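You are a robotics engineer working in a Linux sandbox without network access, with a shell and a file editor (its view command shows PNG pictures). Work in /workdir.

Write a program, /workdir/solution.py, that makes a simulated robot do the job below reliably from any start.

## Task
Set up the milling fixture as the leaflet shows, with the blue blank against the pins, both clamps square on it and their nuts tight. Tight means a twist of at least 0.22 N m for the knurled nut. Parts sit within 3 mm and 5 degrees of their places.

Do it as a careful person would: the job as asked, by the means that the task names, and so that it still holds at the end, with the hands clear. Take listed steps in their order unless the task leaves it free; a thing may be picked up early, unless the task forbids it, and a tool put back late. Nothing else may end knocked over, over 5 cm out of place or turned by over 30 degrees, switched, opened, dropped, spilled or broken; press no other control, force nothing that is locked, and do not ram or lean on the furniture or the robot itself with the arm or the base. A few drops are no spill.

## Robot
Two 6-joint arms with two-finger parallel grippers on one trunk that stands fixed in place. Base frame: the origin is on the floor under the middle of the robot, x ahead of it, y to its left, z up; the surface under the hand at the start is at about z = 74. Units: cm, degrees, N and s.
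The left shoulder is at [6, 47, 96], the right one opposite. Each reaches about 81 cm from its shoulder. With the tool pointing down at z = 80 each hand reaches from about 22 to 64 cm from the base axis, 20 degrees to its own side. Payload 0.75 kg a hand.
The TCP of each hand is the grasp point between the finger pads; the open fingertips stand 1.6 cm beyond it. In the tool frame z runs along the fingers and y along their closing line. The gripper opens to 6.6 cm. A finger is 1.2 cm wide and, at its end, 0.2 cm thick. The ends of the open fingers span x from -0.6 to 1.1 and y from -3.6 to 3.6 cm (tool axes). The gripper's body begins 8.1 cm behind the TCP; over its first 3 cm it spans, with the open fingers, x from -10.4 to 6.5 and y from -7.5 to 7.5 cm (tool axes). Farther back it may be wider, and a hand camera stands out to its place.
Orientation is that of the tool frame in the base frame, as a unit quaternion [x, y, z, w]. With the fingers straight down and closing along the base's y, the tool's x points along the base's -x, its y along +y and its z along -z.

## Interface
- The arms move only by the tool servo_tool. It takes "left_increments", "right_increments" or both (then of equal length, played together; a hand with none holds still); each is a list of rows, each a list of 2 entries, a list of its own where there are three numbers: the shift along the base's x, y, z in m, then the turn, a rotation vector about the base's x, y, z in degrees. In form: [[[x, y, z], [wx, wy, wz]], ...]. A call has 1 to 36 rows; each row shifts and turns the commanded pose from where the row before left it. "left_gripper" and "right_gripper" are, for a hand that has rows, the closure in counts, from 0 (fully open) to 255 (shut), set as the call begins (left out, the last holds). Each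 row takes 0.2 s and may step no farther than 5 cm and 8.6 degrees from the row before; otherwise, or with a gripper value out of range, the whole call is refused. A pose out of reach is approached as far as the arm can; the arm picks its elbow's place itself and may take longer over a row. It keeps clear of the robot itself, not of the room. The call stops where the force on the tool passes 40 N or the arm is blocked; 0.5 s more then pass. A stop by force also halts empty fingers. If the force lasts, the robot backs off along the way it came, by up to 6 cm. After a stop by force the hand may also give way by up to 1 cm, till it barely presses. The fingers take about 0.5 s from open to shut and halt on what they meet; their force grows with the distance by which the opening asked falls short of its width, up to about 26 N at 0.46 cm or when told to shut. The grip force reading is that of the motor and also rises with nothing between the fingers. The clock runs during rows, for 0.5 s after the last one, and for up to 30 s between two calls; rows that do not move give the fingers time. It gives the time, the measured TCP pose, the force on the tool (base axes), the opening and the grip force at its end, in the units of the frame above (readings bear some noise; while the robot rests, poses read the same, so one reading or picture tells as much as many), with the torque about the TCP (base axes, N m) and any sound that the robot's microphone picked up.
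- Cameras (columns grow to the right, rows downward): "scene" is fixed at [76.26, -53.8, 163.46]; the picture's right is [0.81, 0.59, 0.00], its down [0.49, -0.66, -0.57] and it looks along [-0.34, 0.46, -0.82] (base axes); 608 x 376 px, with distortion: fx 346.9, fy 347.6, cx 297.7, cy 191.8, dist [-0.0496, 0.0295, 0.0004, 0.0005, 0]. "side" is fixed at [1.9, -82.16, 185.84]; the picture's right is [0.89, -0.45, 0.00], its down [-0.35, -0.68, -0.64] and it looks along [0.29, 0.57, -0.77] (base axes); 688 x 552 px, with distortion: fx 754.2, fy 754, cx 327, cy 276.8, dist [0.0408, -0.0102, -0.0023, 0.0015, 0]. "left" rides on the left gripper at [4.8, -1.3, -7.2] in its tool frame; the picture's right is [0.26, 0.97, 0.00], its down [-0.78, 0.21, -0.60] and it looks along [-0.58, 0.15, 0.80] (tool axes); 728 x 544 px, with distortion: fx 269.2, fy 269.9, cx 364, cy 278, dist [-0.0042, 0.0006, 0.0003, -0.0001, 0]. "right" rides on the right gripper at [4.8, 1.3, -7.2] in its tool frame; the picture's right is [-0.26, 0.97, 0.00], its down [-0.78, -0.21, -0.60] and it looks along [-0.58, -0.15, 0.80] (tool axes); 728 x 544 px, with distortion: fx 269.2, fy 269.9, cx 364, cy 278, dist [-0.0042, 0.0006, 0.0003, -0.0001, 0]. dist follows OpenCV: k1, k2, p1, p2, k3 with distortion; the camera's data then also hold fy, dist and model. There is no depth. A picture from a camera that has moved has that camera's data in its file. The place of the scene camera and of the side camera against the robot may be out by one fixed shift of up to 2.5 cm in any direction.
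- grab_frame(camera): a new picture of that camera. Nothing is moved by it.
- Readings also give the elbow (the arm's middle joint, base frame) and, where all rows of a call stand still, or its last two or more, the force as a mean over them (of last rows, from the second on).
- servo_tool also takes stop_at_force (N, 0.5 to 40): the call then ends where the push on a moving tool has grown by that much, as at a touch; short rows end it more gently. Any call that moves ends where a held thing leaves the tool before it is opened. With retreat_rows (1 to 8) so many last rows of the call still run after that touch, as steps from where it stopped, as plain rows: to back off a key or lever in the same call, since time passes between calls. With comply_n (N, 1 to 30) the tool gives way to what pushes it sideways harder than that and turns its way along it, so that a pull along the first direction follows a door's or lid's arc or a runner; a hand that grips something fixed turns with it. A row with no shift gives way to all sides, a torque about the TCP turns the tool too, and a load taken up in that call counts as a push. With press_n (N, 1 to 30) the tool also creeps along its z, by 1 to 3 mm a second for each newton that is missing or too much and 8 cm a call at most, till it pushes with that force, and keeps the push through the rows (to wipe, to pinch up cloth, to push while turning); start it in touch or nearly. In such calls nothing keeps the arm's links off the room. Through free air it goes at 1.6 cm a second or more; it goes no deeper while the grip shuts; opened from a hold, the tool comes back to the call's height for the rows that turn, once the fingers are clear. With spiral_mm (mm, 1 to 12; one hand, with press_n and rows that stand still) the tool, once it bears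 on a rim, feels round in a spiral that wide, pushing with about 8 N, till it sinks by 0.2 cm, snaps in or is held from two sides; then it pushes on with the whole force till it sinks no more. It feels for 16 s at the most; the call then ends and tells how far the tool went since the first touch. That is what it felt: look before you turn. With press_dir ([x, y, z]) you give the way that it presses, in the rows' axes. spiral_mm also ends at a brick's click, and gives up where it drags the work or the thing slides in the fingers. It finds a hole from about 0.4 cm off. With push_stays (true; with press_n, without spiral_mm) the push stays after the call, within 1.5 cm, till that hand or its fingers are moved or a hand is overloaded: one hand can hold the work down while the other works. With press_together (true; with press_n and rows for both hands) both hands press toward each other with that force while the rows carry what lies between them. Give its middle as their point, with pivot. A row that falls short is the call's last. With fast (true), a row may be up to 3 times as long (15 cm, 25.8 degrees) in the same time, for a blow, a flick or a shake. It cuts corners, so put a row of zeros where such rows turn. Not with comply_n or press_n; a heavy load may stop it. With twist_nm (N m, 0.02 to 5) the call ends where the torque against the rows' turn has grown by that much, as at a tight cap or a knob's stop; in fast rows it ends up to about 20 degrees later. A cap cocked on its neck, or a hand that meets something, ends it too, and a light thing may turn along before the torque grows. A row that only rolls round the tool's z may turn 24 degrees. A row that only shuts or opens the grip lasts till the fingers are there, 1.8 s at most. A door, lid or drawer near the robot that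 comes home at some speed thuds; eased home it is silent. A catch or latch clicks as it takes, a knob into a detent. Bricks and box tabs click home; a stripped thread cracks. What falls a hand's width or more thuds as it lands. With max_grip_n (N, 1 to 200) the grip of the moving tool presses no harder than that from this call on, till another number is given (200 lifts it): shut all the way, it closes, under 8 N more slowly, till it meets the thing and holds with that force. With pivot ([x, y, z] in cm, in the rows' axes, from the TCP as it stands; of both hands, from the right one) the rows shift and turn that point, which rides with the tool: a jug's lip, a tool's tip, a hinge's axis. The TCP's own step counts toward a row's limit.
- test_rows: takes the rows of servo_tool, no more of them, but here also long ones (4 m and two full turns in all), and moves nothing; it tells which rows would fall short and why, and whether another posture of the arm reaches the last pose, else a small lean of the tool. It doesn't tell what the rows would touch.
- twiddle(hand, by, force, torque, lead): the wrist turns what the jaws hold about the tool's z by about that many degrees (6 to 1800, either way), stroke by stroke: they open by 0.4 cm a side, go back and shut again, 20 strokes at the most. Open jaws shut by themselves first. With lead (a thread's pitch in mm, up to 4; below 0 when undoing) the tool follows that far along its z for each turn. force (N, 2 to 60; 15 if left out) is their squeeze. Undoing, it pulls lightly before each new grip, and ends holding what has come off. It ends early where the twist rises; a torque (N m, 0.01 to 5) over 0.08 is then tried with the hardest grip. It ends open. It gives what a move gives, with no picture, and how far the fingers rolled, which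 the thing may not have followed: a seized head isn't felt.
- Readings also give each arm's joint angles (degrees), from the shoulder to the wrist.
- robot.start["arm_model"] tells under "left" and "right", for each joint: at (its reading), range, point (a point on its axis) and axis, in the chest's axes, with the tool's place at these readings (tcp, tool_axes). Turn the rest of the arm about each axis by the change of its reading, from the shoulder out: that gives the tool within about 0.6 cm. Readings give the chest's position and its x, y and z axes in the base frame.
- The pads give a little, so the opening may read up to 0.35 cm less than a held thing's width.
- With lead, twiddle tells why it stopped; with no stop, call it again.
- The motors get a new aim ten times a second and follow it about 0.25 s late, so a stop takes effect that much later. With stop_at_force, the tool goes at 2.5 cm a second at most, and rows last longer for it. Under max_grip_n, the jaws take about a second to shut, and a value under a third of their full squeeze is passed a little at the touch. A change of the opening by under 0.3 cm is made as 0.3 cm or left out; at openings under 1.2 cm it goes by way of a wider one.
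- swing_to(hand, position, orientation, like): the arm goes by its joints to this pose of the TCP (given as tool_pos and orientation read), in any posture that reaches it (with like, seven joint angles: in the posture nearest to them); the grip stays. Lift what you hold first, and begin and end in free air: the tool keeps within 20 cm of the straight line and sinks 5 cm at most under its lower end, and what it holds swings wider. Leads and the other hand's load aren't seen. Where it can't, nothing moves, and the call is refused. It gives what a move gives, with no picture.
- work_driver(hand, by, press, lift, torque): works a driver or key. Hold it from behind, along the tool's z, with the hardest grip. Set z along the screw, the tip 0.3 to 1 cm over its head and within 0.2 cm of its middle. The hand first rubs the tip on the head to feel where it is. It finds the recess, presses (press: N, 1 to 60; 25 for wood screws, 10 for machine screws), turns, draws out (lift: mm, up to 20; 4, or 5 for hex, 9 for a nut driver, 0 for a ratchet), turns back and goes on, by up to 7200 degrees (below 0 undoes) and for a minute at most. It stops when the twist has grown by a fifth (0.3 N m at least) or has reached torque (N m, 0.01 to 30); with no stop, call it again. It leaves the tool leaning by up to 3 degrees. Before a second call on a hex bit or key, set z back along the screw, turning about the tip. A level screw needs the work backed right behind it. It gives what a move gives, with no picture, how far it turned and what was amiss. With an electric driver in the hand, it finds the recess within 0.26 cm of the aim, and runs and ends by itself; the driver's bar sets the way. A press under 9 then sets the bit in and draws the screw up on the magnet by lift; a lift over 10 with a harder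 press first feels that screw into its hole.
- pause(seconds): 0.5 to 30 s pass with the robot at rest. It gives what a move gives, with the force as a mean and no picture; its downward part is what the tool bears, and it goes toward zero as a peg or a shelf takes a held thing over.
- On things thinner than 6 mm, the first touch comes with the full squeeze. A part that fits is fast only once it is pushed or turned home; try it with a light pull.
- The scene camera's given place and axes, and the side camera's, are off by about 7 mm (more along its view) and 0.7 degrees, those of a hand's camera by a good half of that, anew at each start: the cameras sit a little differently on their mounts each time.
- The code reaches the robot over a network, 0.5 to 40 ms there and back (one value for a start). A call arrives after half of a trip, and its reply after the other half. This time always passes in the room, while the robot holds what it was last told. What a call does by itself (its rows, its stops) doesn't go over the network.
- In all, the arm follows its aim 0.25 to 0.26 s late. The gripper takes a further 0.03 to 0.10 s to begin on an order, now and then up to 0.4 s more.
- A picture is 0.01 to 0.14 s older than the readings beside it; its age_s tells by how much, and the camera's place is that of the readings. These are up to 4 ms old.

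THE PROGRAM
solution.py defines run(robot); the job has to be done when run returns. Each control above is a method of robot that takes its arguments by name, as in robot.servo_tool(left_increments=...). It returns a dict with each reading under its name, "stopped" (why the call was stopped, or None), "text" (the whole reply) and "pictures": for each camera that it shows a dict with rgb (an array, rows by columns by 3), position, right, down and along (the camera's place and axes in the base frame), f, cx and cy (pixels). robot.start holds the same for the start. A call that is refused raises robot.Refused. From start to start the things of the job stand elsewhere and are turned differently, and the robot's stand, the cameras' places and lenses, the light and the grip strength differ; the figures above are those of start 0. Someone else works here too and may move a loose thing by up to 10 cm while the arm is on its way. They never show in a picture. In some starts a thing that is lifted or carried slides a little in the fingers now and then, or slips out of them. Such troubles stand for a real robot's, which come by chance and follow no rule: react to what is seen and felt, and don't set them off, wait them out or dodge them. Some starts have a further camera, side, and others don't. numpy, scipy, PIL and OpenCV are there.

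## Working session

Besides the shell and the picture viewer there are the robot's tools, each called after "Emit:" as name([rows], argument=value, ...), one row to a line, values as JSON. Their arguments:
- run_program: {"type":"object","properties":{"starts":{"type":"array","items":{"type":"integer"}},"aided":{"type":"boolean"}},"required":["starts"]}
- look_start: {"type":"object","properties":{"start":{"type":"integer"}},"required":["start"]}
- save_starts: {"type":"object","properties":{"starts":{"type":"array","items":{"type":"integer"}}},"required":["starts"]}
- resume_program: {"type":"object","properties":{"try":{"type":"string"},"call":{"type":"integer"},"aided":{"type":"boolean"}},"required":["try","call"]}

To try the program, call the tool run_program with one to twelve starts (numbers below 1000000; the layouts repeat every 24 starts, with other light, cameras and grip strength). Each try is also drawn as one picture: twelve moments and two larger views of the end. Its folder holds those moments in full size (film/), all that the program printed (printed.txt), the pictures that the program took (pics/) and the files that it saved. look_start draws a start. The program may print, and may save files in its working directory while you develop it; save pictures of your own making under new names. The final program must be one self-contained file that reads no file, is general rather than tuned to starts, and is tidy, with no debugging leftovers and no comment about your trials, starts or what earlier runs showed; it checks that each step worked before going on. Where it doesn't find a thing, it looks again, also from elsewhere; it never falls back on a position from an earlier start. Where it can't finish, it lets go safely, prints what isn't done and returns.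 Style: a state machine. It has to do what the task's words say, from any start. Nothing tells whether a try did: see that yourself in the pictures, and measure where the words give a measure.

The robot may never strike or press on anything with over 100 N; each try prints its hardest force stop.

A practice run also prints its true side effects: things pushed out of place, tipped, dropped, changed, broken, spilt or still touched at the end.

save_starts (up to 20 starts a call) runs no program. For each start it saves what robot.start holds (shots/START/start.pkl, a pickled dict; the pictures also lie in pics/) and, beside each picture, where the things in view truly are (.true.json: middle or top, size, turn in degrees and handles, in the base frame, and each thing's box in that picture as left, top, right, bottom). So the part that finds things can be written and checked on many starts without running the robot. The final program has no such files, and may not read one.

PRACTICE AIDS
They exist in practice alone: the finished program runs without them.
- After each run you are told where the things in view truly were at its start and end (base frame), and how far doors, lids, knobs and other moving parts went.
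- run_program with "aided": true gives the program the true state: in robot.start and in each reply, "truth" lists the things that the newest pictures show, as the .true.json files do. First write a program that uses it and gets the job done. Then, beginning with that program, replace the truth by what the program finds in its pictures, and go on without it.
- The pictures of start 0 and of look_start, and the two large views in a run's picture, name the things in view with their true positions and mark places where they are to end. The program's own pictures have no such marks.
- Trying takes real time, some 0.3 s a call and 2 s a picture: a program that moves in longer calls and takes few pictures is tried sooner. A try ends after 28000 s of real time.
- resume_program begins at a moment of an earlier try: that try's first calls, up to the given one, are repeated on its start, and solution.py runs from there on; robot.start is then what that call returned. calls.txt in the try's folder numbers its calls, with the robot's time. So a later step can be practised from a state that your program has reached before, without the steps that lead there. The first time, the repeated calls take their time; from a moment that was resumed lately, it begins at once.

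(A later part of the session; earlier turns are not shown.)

```bash
cd /workdir && wc -l src/* dev/*.py && cat src/00_head.py src/10_arm.py
```

```text
    98 src/00_head.py
   252 src/10_arm.py
   225 src/20_plate.py
   277 src/30_shapes.py
    76 src/40_world.py
   172 src/50_plan.py
    66 dev/base.py
    24 dev/cal.py
    15 dev/geo.py
    36 dev/lay.py
    39 dev/ld.py
     6 dev/mock.py
    12 dev/mont.py
    18 dev/rec.py
     7 dev/sheet.py
  1118 dev/sol.py
    12 dev/summ.py
    10 dev/summ2.py
    59 dev/t.py
    10 dev/t1.py
     9 dev/t2.py
    15 dev/t3.py
    29 dev/t4.py
    16 dev/t5.py
    17 dev/t6.py
    26 dev/t7.py
    19 dev/t8.py
    94 dev/vis.py
    60 dev/x1.py
     6 dev/x2.py
    40 dev/x3.py
  2863 total
"""Sets up the milling fixture: rest buttons, locating pins, heel posts, blank, clamps, washers, nuts.

Lengths are in cm and angles in radians; poses are 4 x 4 matrices in the base frame.
"""
import functools
import itertools
from dataclasses import dataclass, field

import cv2
import numpy as np
from scipy.optimize import least_squares
from scipy.spatial import ConvexHull

cv2.setNumThreads(1)
DEG = np.pi / 180
UP = np.array([0.0, 0.0, 1.0])


class Trouble(Exception):
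    """A step did not work as expected."""


# ---------------------------------------------------------------- geometry

def rot(vector):
    return cv2.Rodrigues(np.asarray(vector, float))[0]


def rotvec(matrix):
    return cv2.Rodrigues(np.ascontiguousarray(matrix[:3, :3]))[0].ravel()


def rot_y(angle):
    c, s = np.cos(angle), np.sin(angle)
    return np.array([[c, 0, s], [0, 1, 0], [-s, 0, c]])


def rot_z(angle):
    c, s = np.cos(angle), np.sin(angle)
    return np.array([[c, -s, 0], [s, c, 0], [0, 0, 1]])


def frame(position=(0, 0, 0), rotation=np.eye(3)):
    pose = np.eye(4)
    pose[:3, :3], pose[:3, 3] = rotation, position
    return pose


def inverse(pose):
    return frame(-pose[:3, :3].T @ pose[:3, 3], pose[:3, :3].T)


def carry(pose, points):
    return np.asarray(points, float) @ pose[:3, :3].T + pose[:3, 3]


def shifted(pose, shift):
    return frame(pose[:3, 3] + shift, pose[:3, :3])


def twist(start, end):
    """The shift and the turn that lead from one pose to another."""
    return np.r_[end[:3, 3] - start[:3, 3], rotvec(end[:3, :3] @ start[:3, :3].T)]


def twisted(pose, step):
    return frame(pose[:3, 3] + step[:3], rot(step[3:]) @ pose[:3, :3])


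def tool_frame(position, heading, lean):
    """Fingers down, closing level and across the heading, tips leaning out along the heading."""
    return frame(position, rot_z(heading) @ rot_y(np.pi - lean))


def from_axes(position, axes):
    u, _, v = np.linalg.svd(np.array(axes, float).T)
    return frame(position, u @ v)


def from_quaternion(position, quaternion):
    *axis, w = quaternion
    size = np.linalg.norm(axis)
    return frame(position, rot(np.array(axis) / max(size, 1e-9) * 2 * np.arctan2(size, w)))


def to_quaternion(pose):
    vector = rotvec(pose)
    angle = np.linalg.norm(vector)
    return [*(vector / max(angle, 1e-9) * np.sin(angle / 2)), np.cos(angle / 2)]


def wrap(angle, period=2 * np.pi):
    return (angle + period / 2) % period - period / 2


def unit(vector):
    return vector / np.maximum(np.linalg.norm(vector, axis=-1, keepdims=True), 1e-9)


# ---------------------------------------------------------------- arms

UPPER_ARM, FOREARM, HAND = np.array([5.957, 0, 30.007]), 30.0, 19.98
ELBOW_STRAIGHT = np.arctan2(UPPER_ARM[0], UPPER_ARM[2])
JOINT_LOW = np.array([-170, -95, 30, -120, 12, -165]) * DEG
JOINT_HIGH = np.array([170, 66, 165, 120, 120, 165]) * DEG
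FULL_OPENING = 6.6


def chain(shoulder, q):
    """The tool's pose, and a point on and the direction of each joint's axis."""
    base = rot_z(q[0])
    upper = base @ rot_y(q[1])
    fore = upper @ rot_y(q[2])
    rolled = fore @ rot_z(q[3])
    tool = rolled @ rot_y(q[4]) @ rot_z(q[5])
    elbow = shoulder + upper @ UPPER_ARM
    wrist = elbow + fore[:, 2] * FOREARM
    points = np.array([shoulder, shoulder, elbow, wrist, wrist, wrist])
    axes = np.array([UP, base[:, 1], base[:, 1], fore[:, 2], rolled[:, 1], tool[:, 2]])
    return frame(wrist + tool[:, 2] * HAND, tool), points, axes


def jacobian(shoulder, q):
    tool, points, axes = chain(shoulder, q)
    return np.vstack([np.cross(axes, tool[:3, 3] - points).T, axes.T])


def joints_at(shoulder, pose):
    """The elbow-up joint angles for a tool pose, or None where it is out of reach."""
    wrist = pose[:3, 3] - pose[:3, 2] * HAND - shoulder
    upper = np.linalg.norm(UPPER_ARM)
    cos = (wrist @ wrist - upper ** 2 - FOREARM ** 2) / (2 * upper * FOREARM)
    if abs(cos) > 1:
        return None
    bend, swing = np.arccos(cos), np.arctan2(wrist[1], wrist[0])
    lift = np.arctan2(np.hypot(*wrist[:2]), wrist[2]) - np.arctan2(FOREARM * np.sin(bend), upper + FOREARM * cos)
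    m = (rot_z(swing) @ rot_y(lift + bend)).T @ pose[:3, :3]
    return np.array([swing, lift - ELBOW_STRAIGHT, bend + ELBOW_STRAIGHT, np.arctan2(m[1, 2], m[0, 2]),
                     np.arccos(np.clip(m[2, 2], -1, 1)), np.arctan2(m[2, 1], -m[2, 0])])


class Arm:
    """One arm, steered by its joints. It learns how far each soft joint stays behind its command."""

    def __init__(self, link, side):
        self.link, self.side = link, side
        start = link.reading
        model, picture = start["arm_model"][side], start["pictures"][side]
        chest = np.array(start["chest position"])
        self.shoulder = np.round(chest + model["point"][1], 1)
        tool = from_axes(chest + model["tcp"], model["tool_axes"])
        tool[:3, 3] = start[side + "_tool_pos"]
        self.nominal_mount = inverse(tool) @ camera_pose(picture)
        self.mount = self.nominal_mount.copy()
        self.offsets, self.footing = np.zeros(6), np.eye(4)
        self.aim = tool
        self.in_step = False
        self.sense = np.zeros(6)
        self.load = 0.0
        # Per joint: lag per unit of gravity lever, constant lag, friction lag, lag per kg carried.
        self.lag = np.array([[0, 0, 0.32, 0], [-1.1, 0, 0.68, -0.8], [-0.8, 0, 0.45, -1.2],
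                             [0, 0, 0.2, -2], [-0.3, 0, 0.28, -3], [0, 0, 0.35, 0]]) * DEG
        self.lag_doubt = np.array([np.diag(np.square([0.6, 0.1, 0.12, 1.0]) * DEG ** 2)] * 6)
        self.q = None
        self.update()

    # ----- readings

    def update(self):
        """Merge the rounded readings into one set of joint angles."""
        reading, side = self.link.reading, self.side
        mirror = -1 if side == "left" else 1
        read = np.array(reading[side + "_joint angles"])[[0, 1, 3, 4, 5, 6]] * [mirror, 1, 1, mirror, 1, mirror] * DEG
        tool = from_quaternion(reading[side + "_tool_pos"], reading[side + "_orientation"])
        weight = 1 / np.r_[[0.008] * 3, [0.04 * DEG] * 3]
        design = np.vstack([jacobian(self.shoulder, read) * weight[:, None], np.eye(6) / (0.03 * DEG)])
        miss = np.r_[twist(chain(self.shoulder, read)[0], tool) * weight, np.zeros(6)]
        self.q = read + np.linalg.lstsq(design, miss, rcond=None)[0]
        self.width = reading[side + "_width"]
        self.force = np.array(reading[side + "_force"])

    def pose_at(self, q):
        return self.footing @ chain(self.shoulder, q + self.offsets)[0]

    @property
    def pose(self):
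        return self.pose_at(self.q)

    def solve(self, pose, slack=0.0):
        """The joint readings that put the tool truly at a pose, or None."""
        q = joints_at(self.shoulder, inverse(self.footing) @ pose)
        if q is None:
            return None
        q = q - self.offsets
        return q if np.all((q > JOINT_LOW - slack) & (q < JOINT_HIGH + slack)) else None

    def need(self, pose):
        q = self.solve(pose, 6 * DEG)
        if q is None:
            raise Trouble(f"a pose is out of the {self.side} arm's reach")
        return q

    def bearing(self, position):
        return np.arctan2(position[1] - self.shoulder[1], position[0] - self.shoulder[0])

    # ----- the lag of the joints

    def levers(self, q, sense):
        tool, points, axes = chain(self.shoulder, q)
        masses = np.array([points[2], points[3], tool[:3, 3] - 11 * tool[:3, 2], tool[:3, 3]])
        lever = -np.cross(axes[None], masses[:, None] - points[None])[..., 2]
        lever[0, 2:] = lever[1, 3:] = 0
        own = np.array([0.9, 0.6, 1.0, 0]) @ lever / [1, 100, 55, 12, 12, 12]
        return np.stack([own, np.ones(6), sense, self.load * lever[3] / [1, 55, 35, 20, 20, 20]], axis=1)

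    def lag_at(self, q, sense):
        return (self.levers(q, sense) * self.lag).sum(axis=1)

    def learn_lag(self, slid):
        seen = joints_at(self.shoulder, self.aim) - self.q
        for j, x in enumerate(self.levers(self.q, self.sense)):
            if slid[j]:
                self.lag_doubt[j, 1, 1] += (0.05 * DEG) ** 2
                spread = self.lag_doubt[j] @ x
                gain = spread / (x @ spread + (0.15 * DEG) ** 2)
                self.lag[j] += gain * np.clip(seen[j] - x @ self.lag[j], -0.8 * DEG, 0.8 * DEG)
                self.lag_doubt[j] -= np.outer(gain, spread)

    # ----- commands

    def send(self, commands, rest=0, **options):
        """Play commanded joint angles as rows."""
        rows = []
        for q in commands:
            pose = chain(self.shoulder, q)[0]
            step = twist(self.aim, pose)
            count = int(max(np.linalg.norm(step[:3]) / 4.9, np.linalg.norm(step[3:]) / (8.5 * DEG))) + 1
            rows += [[list(step[:3] / count / 100), list(step[3:] / count / DEG)]] * count
            self.aim = pose
        rows += [[[0, 0, 0], [0, 0, 0]]] * rest
        for first in range(0, len(rows), 36):
            reply = self.link.call("servo_tool", **{self.side + "_increments": rows[first:first + 36]}, **options)
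            if reply["stopped"]:
                self.aim, self.in_step = chain(self.shoulder, self.q + self.lag_at(self.q, np.zeros(6)))[0], False
                raise Stopped(reply["stopped"])

    def get_in_step(self):
        """Give the arm an absolute command, so that the commanded pose is known again."""
        self.aim = chain(self.shoulder, self.q + self.lag_at(self.q, np.zeros(6)))[0]
        self.link.call("swing_to", hand=self.side, position=list(self.aim[:3, 3]), orientation=to_quaternion(self.aim))
        self.in_step, self.sense = True, np.zeros(6)

    def follow(self, path, free=True, **options):
        """Go through joint readings, one a row, each commanded ahead by the lag."""
        start, commands, last = self.q, [], self.q
        for q in path:
            moves = np.abs(q - last) > 0.02 * DEG
            self.sense = np.where(moves, np.sign(q - last), self.sense)
            commands.append(q + self.lag_at(q, self.sense))
            last = q
        self.send(commands, **options)
        if free and self.in_step:
            self.learn_lag((self.q - start) * self.sense > 0.15 * DEG)

    def eased(self, goal, pace):
        """Fractions of a way to the goal, row by row, gentle at both ends."""
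        step = twist(self.pose, self.pose_at(goal))
        turn = max(np.linalg.norm(step[3:]), np.abs(goal - self.q).max())
        rows = max(np.linalg.norm(step[:3]) / pace, turn / (min(pace, 4) * 2 * DEG))
        count = int(rows) + (2 if rows > 0.6 else 1) + (rows > 3)
        speeds = np.minimum(np.minimum(np.arange(1, count + 1) * 0.55, np.arange(count, 0, -1) * 0.35), 1)
        return np.cumsum(speeds) / speeds.sum()

    def swing(self, pose, pace=4.0, **options):
        """Move evenly in the joints."""
        start, goal = self.q, self.need(pose)
        self.follow([start + (goal - start) * f for f in self.eased(goal, pace)], **options)

    def line(self, pose, pace=1.5, **options):
        """Move the tool straight."""
        start = self.pose
        step = twist(start, pose)
        self.follow([self.need(twisted(start, step * f)) for f in self.eased(self.need(pose), pace)], **options)

    def nudge(self, goal, push=np.zeros(6), **options):
        """Correct a small miss, joint by joint: on from the present command, or back across the friction."""
        command = joints_at(self.shoulder, self.aim)
        miss = goal - self.q
        sense = np.where(np.abs(miss) > 0.03 * DEG, np.sign(miss), 0)
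        fresh = goal + self.lag_at(goal, 0.85 * sense)
        onward = command + miss
        onward = np.where((fresh - onward) * sense > 0, fresh, onward)
        command = np.where(sense == 0, command, np.where(sense == self.sense, onward, fresh))
        self.sense = np.where(sense == 0, self.sense, sense)
        self.send([command], **options)

    def settle(self, pose, within=0.08, tries=4, point=(0, 0, 0), rise=0.15):
        """Nudge until a point of the tool is level-wise within so much of its place, and within rise in height."""
        goal = self.need(pose)
        for _ in range(tries):
            miss = carry(pose, point) - carry(self.pose, point)
            if np.hypot(*miss[:2]) < within and abs(miss[2]) < rise:
                return True
            self.nudge(goal)
        return False

    def grip(self, opening, force=200, rest=1):
        counts = float(np.clip(255 * (1 - opening / FULL_OPENING), 0, 255))
        self.send([], rest=rest, max_grip_n=force, **{self.side + "_gripper": round(counts)})

    # ----- the hand's camera

    def adjust(self, errors):
        """Take on the errors of the joints' readings, of the camera's mount and of the shoulder's place."""
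        self.offsets, self.mount = errors[:6], twisted(self.nominal_mount, errors[6:12])
        self.footing = moved(np.eye(4), np.r_[errors[12:], 0], self.shoulder)

    def true_camera(self, nominal):
        return self.pose_at(joints_at(self.shoulder, nominal @ inverse(self.nominal_mount))) @ self.mount

    def look(self):
        view = View(self.link.picture(self.side))
        view.arm, view.pose = self, self.true_camera(view.nominal)
        view.fingers = fingers_at(self.pose, self.width)
        return view


class Stopped(Trouble):
    """A move ended early."""


class Link:
    """Passes calls to the robot and keeps both arms' readings fresh."""

    def __init__(self, robot):
        self.robot, self.reading = robot, robot.start
        self.arms = {side: Arm(self, side) for side in ("left", "right")}

    def call(self, name, **arguments):
        try:
            self.reading = getattr(self.robot, name)(**arguments)
        except self.robot.Refused as refusal:
            raise Trouble(f"{name} was refused: {refusal}") from refusal
        for arm in self.arms.values():
            arm.update()
        return self.reading

    def picture(self, camera):
        return self.robot.grab_frame(camera=camera)["pictures"][camera]
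```

```bash
cd /workdir && cat src/20_plate.py
```

```text
# ---------------------------------------------------------------- pictures

def camera_pose(picture):
    return from_axes(picture["position"], [picture["right"], picture["down"], picture["along"]])


class View:
    """A picture, its lens and the best known pose of its camera."""

    def __init__(self, picture):
        self.rgb = np.asarray(picture["rgb"], np.uint8)
        self.nominal = self.pose = camera_pose(picture)
        self.focal = np.array([picture["f"], picture.get("fy", picture["f"])], float)
        self.centre = np.array([picture["cx"], picture["cy"]], float)
        self.lens = np.array(picture.get("dist", np.zeros(5)), float)
        self.arm = self.field = None
        self.fingers = []

    @property
    def eye(self):
        return self.pose[:3, 3]

    def project(self, points, pose=None):
        pose = self.pose if pose is None else pose
        local = (np.asarray(points, float) - pose[:3, 3]) @ pose[:3, :3]
        depth = np.maximum(local[..., 2], 1e-3)
        x, y = local[..., 0] / depth, local[..., 1] / depth
        k1, k2, p1, p2, _ = self.lens
        r = np.minimum(x * x + y * y, 4)
        swell = 1 + k1 * r + k2 * r * r
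        bent = [x * swell + 2 * p1 * x * y + p2 * (r + 2 * x * x), y * swell + p1 * (r + 2 * y * y) + 2 * p2 * x * y]
        return np.stack(bent, axis=-1) * self.focal + self.centre

    def rays(self, pixels):
        matrix = np.array([[self.focal[0], 0, self.centre[0]], [0, self.focal[1], self.centre[1]], [0, 0, 1]])
        flat = cv2.undistortPoints(np.asarray(pixels, float).reshape(-1, 1, 2), matrix, self.lens).reshape(-1, 2)
        return unit(np.c_[flat, np.ones(len(flat))] @ self.pose[:3, :3].T)

    def on_level(self, pixels, height):
        rays = self.rays(pixels)
        return self.eye + rays * ((height - self.eye[2]) / np.minimum(rays[:, 2], -1e-3))[:, None]

    def sample(self, image, points, outside=np.nan):
        return sample(image, self.project(points), outside)


def sample(image, pixels, outside=np.nan):
    """Interpolated values of an image at pixels of any shape."""
    flat = np.clip(pixels, -9, 9999).astype(np.float32).reshape(-1, 2)
    count, columns = len(flat), 1024
    flat = np.vstack([flat, np.zeros((-count % columns, 2), np.float32)]).reshape(-1, columns, 2)
    values = cv2.remap(image, flat, None, cv2.INTER_LINEAR, borderValue=(outside,) * 4)
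    return values.reshape((-1,) + image.shape[2:])[:count].reshape(pixels.shape[:-1] + image.shape[2:])


def level_grid(centre, half_x, half_y, per_cm):
    x, y = np.meshgrid(np.arange(-half_x, half_x, 1 / per_cm), np.arange(-half_y, half_y, 1 / per_cm), indexing="ij")
    return np.stack([x, y, np.zeros_like(x)], axis=-1) + centre


def disc(radius, half):
    steps = np.arange(-half, half + 1)
    return np.clip(radius + 0.5 - np.hypot(*np.meshgrid(steps, steps)), 0, 1).astype(np.float32)


# ---------------------------------------------------------------- the plate

PLATE_HEIGHT, PLATE_HALF = 2.4, np.array([8.0, 12.0])
HOLE_RADIUS = 0.44
HOLES = np.array([[2 * row - 5, 8 - 2 * column, 0] for row in range(6) for column in range(9)], float)
BUTTON_HOLES, PIN_HOLES, POST_HOLES, STUD_HOLES = (20, 13, 24), (9, 1, 7), (47, 51), (29, 33)
RINGS = np.full(len(HOLES), "-")
RINGS[list(BUTTON_HOLES)], RINGS[list(PIN_HOLES)], RINGS[list(POST_HOLES)] = "y", "w", "r"


def dark_spots(view, centre):
    """Hole-like spots on the level of the plate, each with the colour of the ring round it."""
    per_cm = 12
    grid = level_grid(centre, 22, 28, per_cm)
    image = view.sample(view.rgb.astype(np.float32), grid, 0)
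    light = image.max(axis=2)
    inner, ring = disc(0.33 * per_cm, 12), disc(0.8 * per_cm, 12) - disc(0.58 * per_cm, 12)
    around = cv2.erode(cv2.blur(light, (3, 3)), (ring > 0.5).astype(np.uint8))
    contrast = cv2.GaussianBlur((around - cv2.filter2D(light, -1, inner / inner.sum())) / (around + 15), (0, 0), 1.2)
    peaks = (contrast == cv2.dilate(contrast, np.ones((11, 11)))) & (contrast > 0.15)
    colours = cv2.filter2D(image, -1, ring / ring.sum())[peaks] + 1
    if len(colours) < 10:
        return grid[:0, 0], RINGS[:0]
    red, green, blue = (colours / np.median(colours, axis=0)).T
    white = np.minimum(np.minimum(red, green), blue) > 1.2
    return grid[peaks], np.select([red > 1.35 * green, green > 1.35 * blue, white], ["r", "y", "w"], "-")


def match_holes(view, centre):
    """Recognise the plate's pattern with no more than a rough camera pose: hole numbers and their pixels."""
    spots, colours = dark_spots(view, centre)
    seen, pattern = spots[:, 0] + 1j * spots[:, 1], HOLES[:, 0] + 1j * HOLES[:, 1]
    flat = np.c_[np.ones(len(HOLES)), HOLES[:, :2]]
    curved = np.c_[flat, HOLES[:, :2] ** 2, HOLES[:, 0] * HOLES[:, 1]]
    pairs = [(i, j) for i in np.flatnonzero(np.isin(colours, ["r", "y"])) for j in np.flatnonzero(RINGS == colours[i])]
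    best, match = 24, None
    for (i, j), (k, m) in itertools.combinations(pairs, 2):
        scale = (seen[i] - seen[k]) / (pattern[j] - pattern[m]) if j != m else 0
        if not 0.75 < abs(scale) < 1.3:
            continue
        expected = seen[i] + scale * (pattern - pattern[j])
        for _ in range(4):
            distance = np.abs(expected[:, None] - seen)
            nearest, close = distance.argmin(axis=1), distance.min(axis=1) < 0.5
            if close.sum() < 6:
                break
            design = flat if close.sum() < 14 else curved
            expected = design @ np.linalg.lstsq(design[close], seen[nearest[close]], rcond=1e-4)[0]
        agree = RINGS == colours[nearest]
        score = close.sum() + 3 * (close & agree & (RINGS != "-")).sum() - 3 * (close & ~agree).sum()
        if score > best:
            best, match = score, (np.flatnonzero(close), view.project(spots[nearest[close]]))
    return match


def measure_holes(view, plate, camera):
    """Hole numbers and exact pixels, near where a camera pose expects them."""
    per_cm, half, reach = 16, 10, 7
    offsets = level_grid(np.zeros(3), (half + reach + 0.5) / per_cm, (half + reach + 0.5) / per_cm, per_cm)
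    offsets[..., :2] += 0.5 / per_cm
    pixels = view.project(carry(plate, HOLES[:, None, None] + offsets), camera)
    patches = sample(view.rgb.max(axis=2).astype(np.float32), pixels)
    template, mask = -disc(HOLE_RADIUS * per_cm, half), disc(0.62 * per_cm, half)
    numbers, places = [], []
    for number, patch in enumerate(patches):
        if np.isnan(patch).any() or number in STUD_HOLES:
            continue
        fit = np.nan_to_num(cv2.matchTemplate(patch, template, cv2.TM_CCOEFF_NORMED, mask=mask), posinf=0)
        i, j = np.unravel_index(fit.argmax(), fit.shape)
        if fit[i, j] > 0.8 and 0 < min(i, j) and max(i, j) < 2 * reach:
            peak = [(a - c) / (2 * (a - 2 * b + c) - 1e-9) for a, b, c in (fit[i - 1:i + 2, j], fit[i, j - 1:j + 2])]
            numbers.append(number)
            places.append(HOLES[number] + np.array([i - reach + peak[0], j - reach + peak[1], 0]) / per_cm)
    return np.array(numbers, int), view.project(carry(plate, np.reshape(places, (-1, 3))), camera)


def resect(view, points, pixels, camera, doubt=(3, 0.2)):
    """The camera pose that shows points at pixels, its covariance, and each point's miss in pixels."""
    prior = 0.15 / np.repeat(doubt, 3)

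    def misses(step):
        return np.r_[(view.project(points, twisted(camera, step)) - pixels).ravel(), step * prior]

    fit = least_squares(misses, np.zeros(6), loss="cauchy", f_scale=0.4, x_scale=np.repeat([1, 0.05], 3))
    covariance = np.linalg.inv(fit.jac.T @ fit.jac + np.diag(prior ** 2) * 1e-3) * 0.2 ** 2
    return twisted(camera, fit.x), covariance, np.linalg.norm(fit.fun[:-6].reshape(-1, 2), axis=1)


def sight_plate(view, plate, camera):
    """The camera's pose and covariance from the holes in its picture, or None."""
    for _ in range(2):
        numbers, pixels = measure_holes(view, plate, camera)
        if len(numbers) < 10:
            return None
        camera, covariance, miss = resect(view, carry(plate, HOLES[numbers]), pixels, camera)
    return (camera, covariance) if (miss < 0.5).sum() >= 10 else None


class Survey:
    """Finds the plate, and by it each arm's joint offsets and camera mount."""

    DOUBT = np.r_[np.array([1.2, 0.3, 0.3, 3, 3, 3]) * DEG, [0.4] * 3, [0.4 * DEG] * 3, [0.5] * 3, [0.3 * DEG] * 2]

    def __init__(self, arms, bench):
        self.arms, self.bench = list(arms), bench
        self.plate = None
        self.sightings = []
        self.values = np.zeros(4 + len(self.DOUBT) * len(self.arms))

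    def count(self, arm):
        return sum(sighting[0] is arm for sighting in self.sightings)

    def add(self, view):
        """Use a hand camera's picture if it shows the plate."""
        camera, plate = view.pose, self.plate
        if self.count(view.arm) < 4:
            guess = np.r_[view.on_level(view.centre * [1, 0.6], self.bench)[0, :2], self.bench + PLATE_HEIGHT]
            match = match_holes(view, guess if plate is None else plate[:3, 3])
            if match is None:
                return False
            if plate is None:
                plate = self.place_plate(HOLES[match[0]], view.on_level(match[1], guess[2]))
            camera = resect(view, carry(plate, HOLES[match[0]]), match[1], camera)[0]
        found = sight_plate(view, plate, camera)
        if found is None:
            return False
        if self.plate is None:
            self.plate = plate
            self.values[:4] = *plate[:3, 3], rotvec(plate)[2]
        noise = np.diag(np.r_[[0.015] * 3, [0.04 * DEG] * 3] ** 2)
        whiten = np.linalg.cholesky(np.linalg.inv(found[1] + noise)).T
        self.sightings.append((view.arm, view.nominal, inverse(plate) @ found[0], whiten))
        return True

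    @staticmethod
    def place_plate(holes, places):
        a, b = holes - holes.mean(axis=0), places - places.mean(axis=0)
        turn = rot_z(np.arctan2(np.cross(a, b)[:, 2].sum(), (a * b).sum()))
        return frame(places.mean(axis=0) - turn @ holes.mean(axis=0), turn)

    def adopt(self, values):
        self.values, self.plate = values, frame(values[:3], rot_z(values[3]))
        for arm, errors in zip(self.arms, values[4:].reshape(len(self.arms), -1)):
            arm.adjust(errors)

    def solve(self):
        """Fit everything to all sightings; gives the typical miss, in units of its expected size."""
        doubt = np.tile(self.DOUBT, len(self.arms))

        def misses(values):
            self.adopt(values.copy())
            rows = [whiten @ twist(arm.true_camera(nominal), self.plate @ seen)
                    for arm, nominal, seen, whiten in self.sightings]
            return np.r_[np.ravel(rows), values[4:] / doubt, (values[2] - self.bench - PLATE_HEIGHT) / 0.5]

        fit = least_squares(misses, self.values, loss="soft_l1", f_scale=2, x_scale=np.r_[1, 1, 1, 0.02, doubt],
                            ftol=1e-4, max_nfev=30)
        self.adopt(fit.x)
        return np.sqrt(np.mean(fit.fun[:6 * len(self.sightings)] ** 2))
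```

```bash
cd /workdir && cat src/30_shapes.py
```

```text
# ---------------------------------------------------------------- shapes

def circle(radius, height, count=24):
    angles = (np.arange(count) + 0.5) * 2 * np.pi / count
    return np.c_[radius * np.cos(angles), radius * np.sin(angles), np.full(count, height)]


def box(xs, ys, zs):
    return np.array(list(itertools.product(xs, ys, zs)), float)


def rectangle(xs, ys, height):
    return box(xs, ys, [height])[[0, 1, 3, 2]]


def between(start, end, spacing):
    count = max(1, round(np.linalg.norm(np.subtract(end, start)) / spacing))
    return start + np.subtract(end, start) * ((np.arange(count) + 0.5) / count)[:, None]


class Shape:
    """A body made of convex solids, with the edges by which a camera knows it."""

    def __init__(self, spacing=0.2):
        self.spacing = spacing
        self.solids, self.barrels = [], []
        self.corners, self.points, self.tangents = np.zeros((3, 0, 3))

    def solid(self, corners):
        self.solids.append(np.unique(ConvexHull(corners).equations.round(3), axis=0))
        self.corners = np.vstack([self.corners, corners])
        self.middle = (self.corners.min(axis=0) + self.corners.max(axis=0)) / 2
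        self.radius = np.linalg.norm(self.corners - self.middle, axis=1).max()
        return self

    def edges(self, starts, ends):
        for start, end in zip(starts, ends):
            points = between(start, end, self.spacing)
            self.points = np.vstack([self.points, points])
            self.tangents = np.vstack([self.tangents, np.tile(unit(end - start), (len(points), 1))])
        return self

    def loop(self, corners):
        return self.edges(corners, np.roll(corners, -1, axis=0))

    def rim(self, radius, height):
        return self.loop(circle(radius, height, max(16, round(2 * np.pi * radius / self.spacing))))

    def barrel(self, radius, bottom, top):
        self.barrels.append((radius, between([0, 0, bottom], [0, 0, top], self.spacing)))
        return self.solid(np.vstack([circle(radius, bottom, 16), circle(radius, top, 16)]))

    def prism(self, near, far):
        return self.solid(np.vstack([near, far])).loop(near).loop(far).edges(near, far)

    def block(self, xs, ys, zs):
        return self.prism(rectangle(xs, ys, zs[0]), rectangle(xs, ys, zs[1]))

    def skin(self):
        """Points on the body that anything running into it would meet."""
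        sides = [axis[::2] + offset for radius, axis in self.barrels for offset in circle(radius, 0, 8)]
        return np.vstack([self.points[::2], *sides])

    def distance(self, points):
        """How far points in the shape's frame lie outside it, at the least."""
        return np.min([(points @ planes[:, :3].T + planes[:, 3]).max(axis=-1) for planes in self.solids], axis=0)

    def hides(self, points, eye, margin):
        """Which points lie behind the shape, grown by a margin; all in the shape's frame."""
        hidden = np.zeros(len(points), bool)
        for planes in self.solids:
            gap = points @ planes[:, :3].T + planes[:, 3] - margin
            slope = (eye - points) @ planes[:, :3].T
            cross = -gap / np.where(slope == 0, 1e-9, slope)
            enter = np.where(slope < 0, cross, 0).max(axis=1).clip(min=0)
            hidden |= enter < np.where(slope >= 0, cross, 1).min(axis=1).clip(max=1)
        return hidden

    def outline(self, eye):
        """Points and directions of the edges and silhouettes seen from an eye; all in the shape's frame."""
        points, tangents = [self.points], [self.tangents]
        for radius, axis in self.barrels:
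            turn = np.arccos(min(1, radius / max(np.hypot(*eye[:2]), 1e-6)))
            for angle in np.arctan2(eye[1], eye[0]) + np.array([turn, -turn]):
                points.append(axis + radius * np.array([np.cos(angle), np.sin(angle), 0]))
                tangents.append(np.tile(UP, (len(axis), 1)))
        points, tangents = np.vstack(points), np.vstack(tangents)
        seen = ~self.hides(points, eye, -0.015) & (np.abs((unit(eye - points) * tangents).sum(axis=1)) < 0.97)
        return points[seen], tangents[seen]


SHANK, HEAD_RADIUS, SHANK_RADIUS = 1.4, 0.7, 0.39


def peg_shape(length, bevel):
    shape = Shape(0.16).barrel(SHANK_RADIUS, 0.18, SHANK).barrel(HEAD_RADIUS, SHANK, length - bevel)
    shape.rim(SHANK_RADIUS, 0.18).rim(HEAD_RADIUS, SHANK).rim(HEAD_RADIUS, length - bevel)
    if bevel > 0.1:
        shape.solid(np.vstack([circle(HEAD_RADIUS, length - bevel, 16), circle(HEAD_RADIUS - bevel, length, 16)]))
        shape.rim(HEAD_RADIUS - bevel, length)
    return shape


def clamp_shape():
    """A strap clamp, its slot on the z axis and its nose toward -x."""
    side = np.array([[-2.8, 0, 0], [5.2, 0, 0], [5.2, 0, 1.2], [-1.5, 0, 1.2], [-2.8, 0, 0.5]])
    slot = circle(0.475, 1.2, 16)
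    slot[:, 0] += 0.25 * np.sign(slot[:, 0])
    return Shape(0.25).prism(side - [0, 1.2, 0], side + [0, 1.2, 0]).loop(slot)


def finger_shape(side):
    """A finger, its pad in the plane y = 0."""
    shape = Shape(0.5)
    sections = [rectangle(xs, side * np.array(ys), z) for xs, ys, z in (
        ((-0.2, 0.95), (0, 0.2), 1.6), ((-2.2, 2.15), (0.5, 2.5), -4.0), ((-2.6, 3.3), (0.6, 2.9), -5.2),
        ((-2.0, 3.0), (0.7, 2.9), -7.3))]
    for near, far in zip(sections, sections[1:]):
        shape.prism(near, far)
    return shape


def plate_shape():
    shape = Shape(0.5).block((-8, 8), (-12, 12), (-PLATE_HEIGHT, 0))
    for corner in box((-6.7, 6.7), (-10.7, 10.7), [0]):
        shape.prism(corner + circle(0.7, 0, 8), corner + circle(0.7, 0.7, 8))
    return shape


def board_shape():
    shape = Shape(0.5).block((-6, 6), (-2.5, 2.5), (0, 0.8))
    for x in (-3, 3):
        shape.solid(np.vstack([circle(0.8, 0.8, 8), circle(0.8, 1.7, 8)]) + [x, 0, 0])
    return shape


def palm_shape():
    """The gripper behind its fingers: rail, camera, bracket and motor."""
    shape = Shape().solid(box((-3, 3.5), (-7.5, 7.5), (-11, -7.3))).solid(box((3.5, 6.8), (-3, 3), (-11, -6.3)))
    return shape.solid(box((-10.4, 0), (-3, 3), (-15, -9))).solid(box((-4.5, 5), (-4.5, 4.5), (-24, -11)))


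SHAPES = {
    "button": peg_shape(2.6, 0.03),
    "pin": peg_shape(3.6, 0.2),
    "post": peg_shape(3.8, 0.03),
    "blank": Shape(0.4).block((-1.9, 1.9), (-7.5, 7.5), (0, 1.2)),
    "clamp": clamp_shape(),
    "washer": Shape().barrel(1.1, 0, 0.4).rim(1.1, 0.38).rim(1.1, 0.02).rim(0.44, 0.38),
    "nut": Shape(0.25).barrel(1.5, 0.5, 1.65).barrel(0.9, 0, 0.5).rim(1.5, 1.65).rim(1.5, 0.5).rim(0.42, 1.7),
    "stud": Shape().barrel(0.39, 0, 4.85).rim(0.39, 4.85),
    "stand": Shape(0.7).block((-7, 7), (-7.5, 7.5), (0, 2.2)),
    "board": board_shape(),
    "plate": plate_shape(),
    "leaflet": Shape(1.0).prism(rectangle((0, 20), (-21, 21), 0), rectangle((8, 10), (-21, 21), 32)),
}
FINGERS, PALM = {side: finger_shape(side) for side in (1, -1)}, palm_shape()


def fingers_at(tool, opening):
    return [(FINGERS[side], tool @ frame([0, side * opening / 2, 0])) for side in FINGERS]


# ---------------------------------------------------------------- fitting shapes to pictures

def edge_field(view):
    """Per pixel, how clear an edge runs through it, as a vector at twice the angle of the edge's normal."""
    if view.field is None:
        tone = np.log(cv2.GaussianBlur(view.rgb.astype(np.float32), (0, 0), 0.8) + 25)
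        dx, dy = cv2.Sobel(tone, -1, 1, 0, scale=1 / 8), cv2.Sobel(tone, -1, 0, 1, scale=1 / 8)
        doubled = np.stack([(dx * dx - dy * dy).mean(axis=2), 2 * (dx * dy).mean(axis=2)], axis=-1)
        size = np.linalg.norm(doubled, axis=2) + 1e-9
        ridge = np.maximum(np.sqrt(size) - 0.9 * cv2.GaussianBlur(np.sqrt(size), (0, 0), 2.0), 0)
        view.field = doubled * (ridge / (ridge + 0.008) / size)[..., None]
    return view.field


def in_sight(view, points, bodies):
    """Which points are in the picture and hidden neither by the hand's fingers nor by the given bodies."""
    pixels = view.project(points)
    seen = np.all((pixels > 4) & (pixels < np.array(view.rgb.shape[1::-1]) - 5), axis=1)
    seen &= (points - view.eye) @ view.pose[:3, 2] > 2
    way = unit(points.mean(axis=0) - view.eye)
    spread = np.linalg.norm(points - points.mean(axis=0), axis=1).max()
    for shape, pose in [*view.fingers, *bodies]:
        if np.linalg.norm(np.cross(carry(pose, shape.middle) - view.eye, way)) < shape.radius + spread:
            back = inverse(pose)
            seen &= ~shape.hides(carry(back, points + 0.15 * unit(view.eye - points)), carry(back, view.eye), 0.04)
    return seen


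class Trace:
    """A shape's outline in a picture, and how it moves when the shape does."""

    def __init__(self, view, shape, pose, bodies=()):
        self.view = view
        points, tangents = shape.outline(carry(inverse(pose), view.eye))
        points, tangents = carry(pose, points), tangents @ pose[:3, :3].T
        seen = in_sight(view, points, bodies)
        self.points, self.share = points[seen], seen.mean()
        self.pixels = view.project(self.points)
        self.along = unit(view.project(self.points + 0.01 * tangents[seen]) - self.pixels)
        self.normals = self.along[:, ::-1] * [1, -1]

    def motion(self, freedoms, pivot):
        """Pixels moved per unit of each freedom: freedom by point by axis."""
        moved = self.points + 0.01 * (freedoms[:, None, :3] + np.cross(freedoms[:, None, 3:], self.points - pivot))
        return (self.view.project(moved) - self.pixels) / 0.01

    def support(self, pixels):
        """How well edges in the picture bear out each point, from -1 to 1."""
        x, y = self.normals.T
        return (sample(edge_field(self.view), pixels, 0) * np.stack([x * x - y * y, 2 * x * y], axis=1)).sum(axis=-1)

    def steps(self, offsets):
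        """The change of colour across the outline, at offsets along its normals."""
        across = np.r_[offsets - 0.6, offsets + 0.6][:, None, None] * self.normals[:, None, None]
        along = np.array([-1.0, 0, 1.0])[:, None] * self.along[:, None, None]
        colours = sample(self.view.rgb.astype(np.float32), self.pixels[:, None, None] + across + along, 0).mean(axis=2)
        step = np.linalg.norm(colours[:, :len(offsets)] - colours[:, len(offsets):], axis=-1)
        return step / (step.max(axis=1, keepdims=True) + 0.06 * (colours.mean(axis=(1, 2))[:, None] + 25))


def traces_of(shape, pose, views, bodies):
    return [trace for trace in (Trace(view, shape, pose, bodies) for view in views) if len(trace.points) >= 8]


def support_of(traces):
    return np.concatenate([trace.support(trace.pixels) for trace in traces]).mean() if traces else 0.0


def moved(pose, step, pivot):
    return frame(pivot + step[:3], rot(step[3:])) @ shifted(pose, -pivot)


def search(shape, pose, views, freedoms, bodies=(), pivot=None):
    """The best supported pose within one unit of each freedom (a row of shift and turn)."""
    pivot = carry(pose, shape.middle) if pivot is None else pivot
    traces = traces_of(shape, pose, views, bodies)
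    if not traces:
        return pose
    motions = [trace.motion(freedoms, pivot) for trace in traces]
    counts = np.max([np.linalg.norm(motion, axis=2).mean(axis=1) for motion in motions], axis=0) / 1.2
    counts = np.ceil(counts / max(1, (np.prod(2 * counts + 1) / 4000) ** (1 / len(counts)))).astype(int)
    grid = np.array(list(itertools.product(*[np.linspace(-1, 1, 2 * count + 1) for count in counts])))
    total = sum(trace.support(trace.pixels + np.tensordot(grid, motion, 1)).sum(axis=1)
                for trace, motion in zip(traces, motions))
    total = total / sum(len(trace.points) for trace in traces) - 0.02 * (grid ** 2).sum(axis=1)
    return moved(pose, grid[total.argmax()] @ freedoms, pivot)


def refine(shape, pose, views, freedoms, bodies=(), pivot=None):
    """Fit a pose that is right to about two pixels; gives it with its support."""
    pivot = carry(pose, shape.middle) if pivot is None else pivot
    offsets, total = np.arange(-3.5, 3.6, 0.5), np.zeros(len(freedoms))
    for width in (1.5, 1.0):
        traces = traces_of(shape, pose, views, bodies)
        if not traces:
            return pose, 0.0
        design = np.vstack([(trace.motion(freedoms, pivot) * trace.normals).sum(axis=2).T for trace in traces])
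        steps = np.vstack([trace.steps(offsets) for trace in traces]) ** 3
        change = np.zeros(len(freedoms))
        for _ in range(10):
            weights = steps * np.exp(-0.5 * ((offsets - (design @ change)[:, None]) / width) ** 2)
            mass = weights.sum(axis=1) + 1e-9
            weighted = design.T * mass / (mass + 0.5)
            change = np.linalg.solve(weighted @ design + 8 * np.eye(len(change)),
                                     weighted @ (weights @ offsets / mass) - 8 * total)
        pose, total = moved(pose, change @ freedoms, pivot), total + change
    return pose, support_of(traces_of(shape, pose, views, bodies))


def level_freedoms(shift, turn=0.0, rise=0.0):
    sizes = np.array([shift, shift, rise, 0, 0, turn])
    return np.diag(sizes)[sizes > 0]
```

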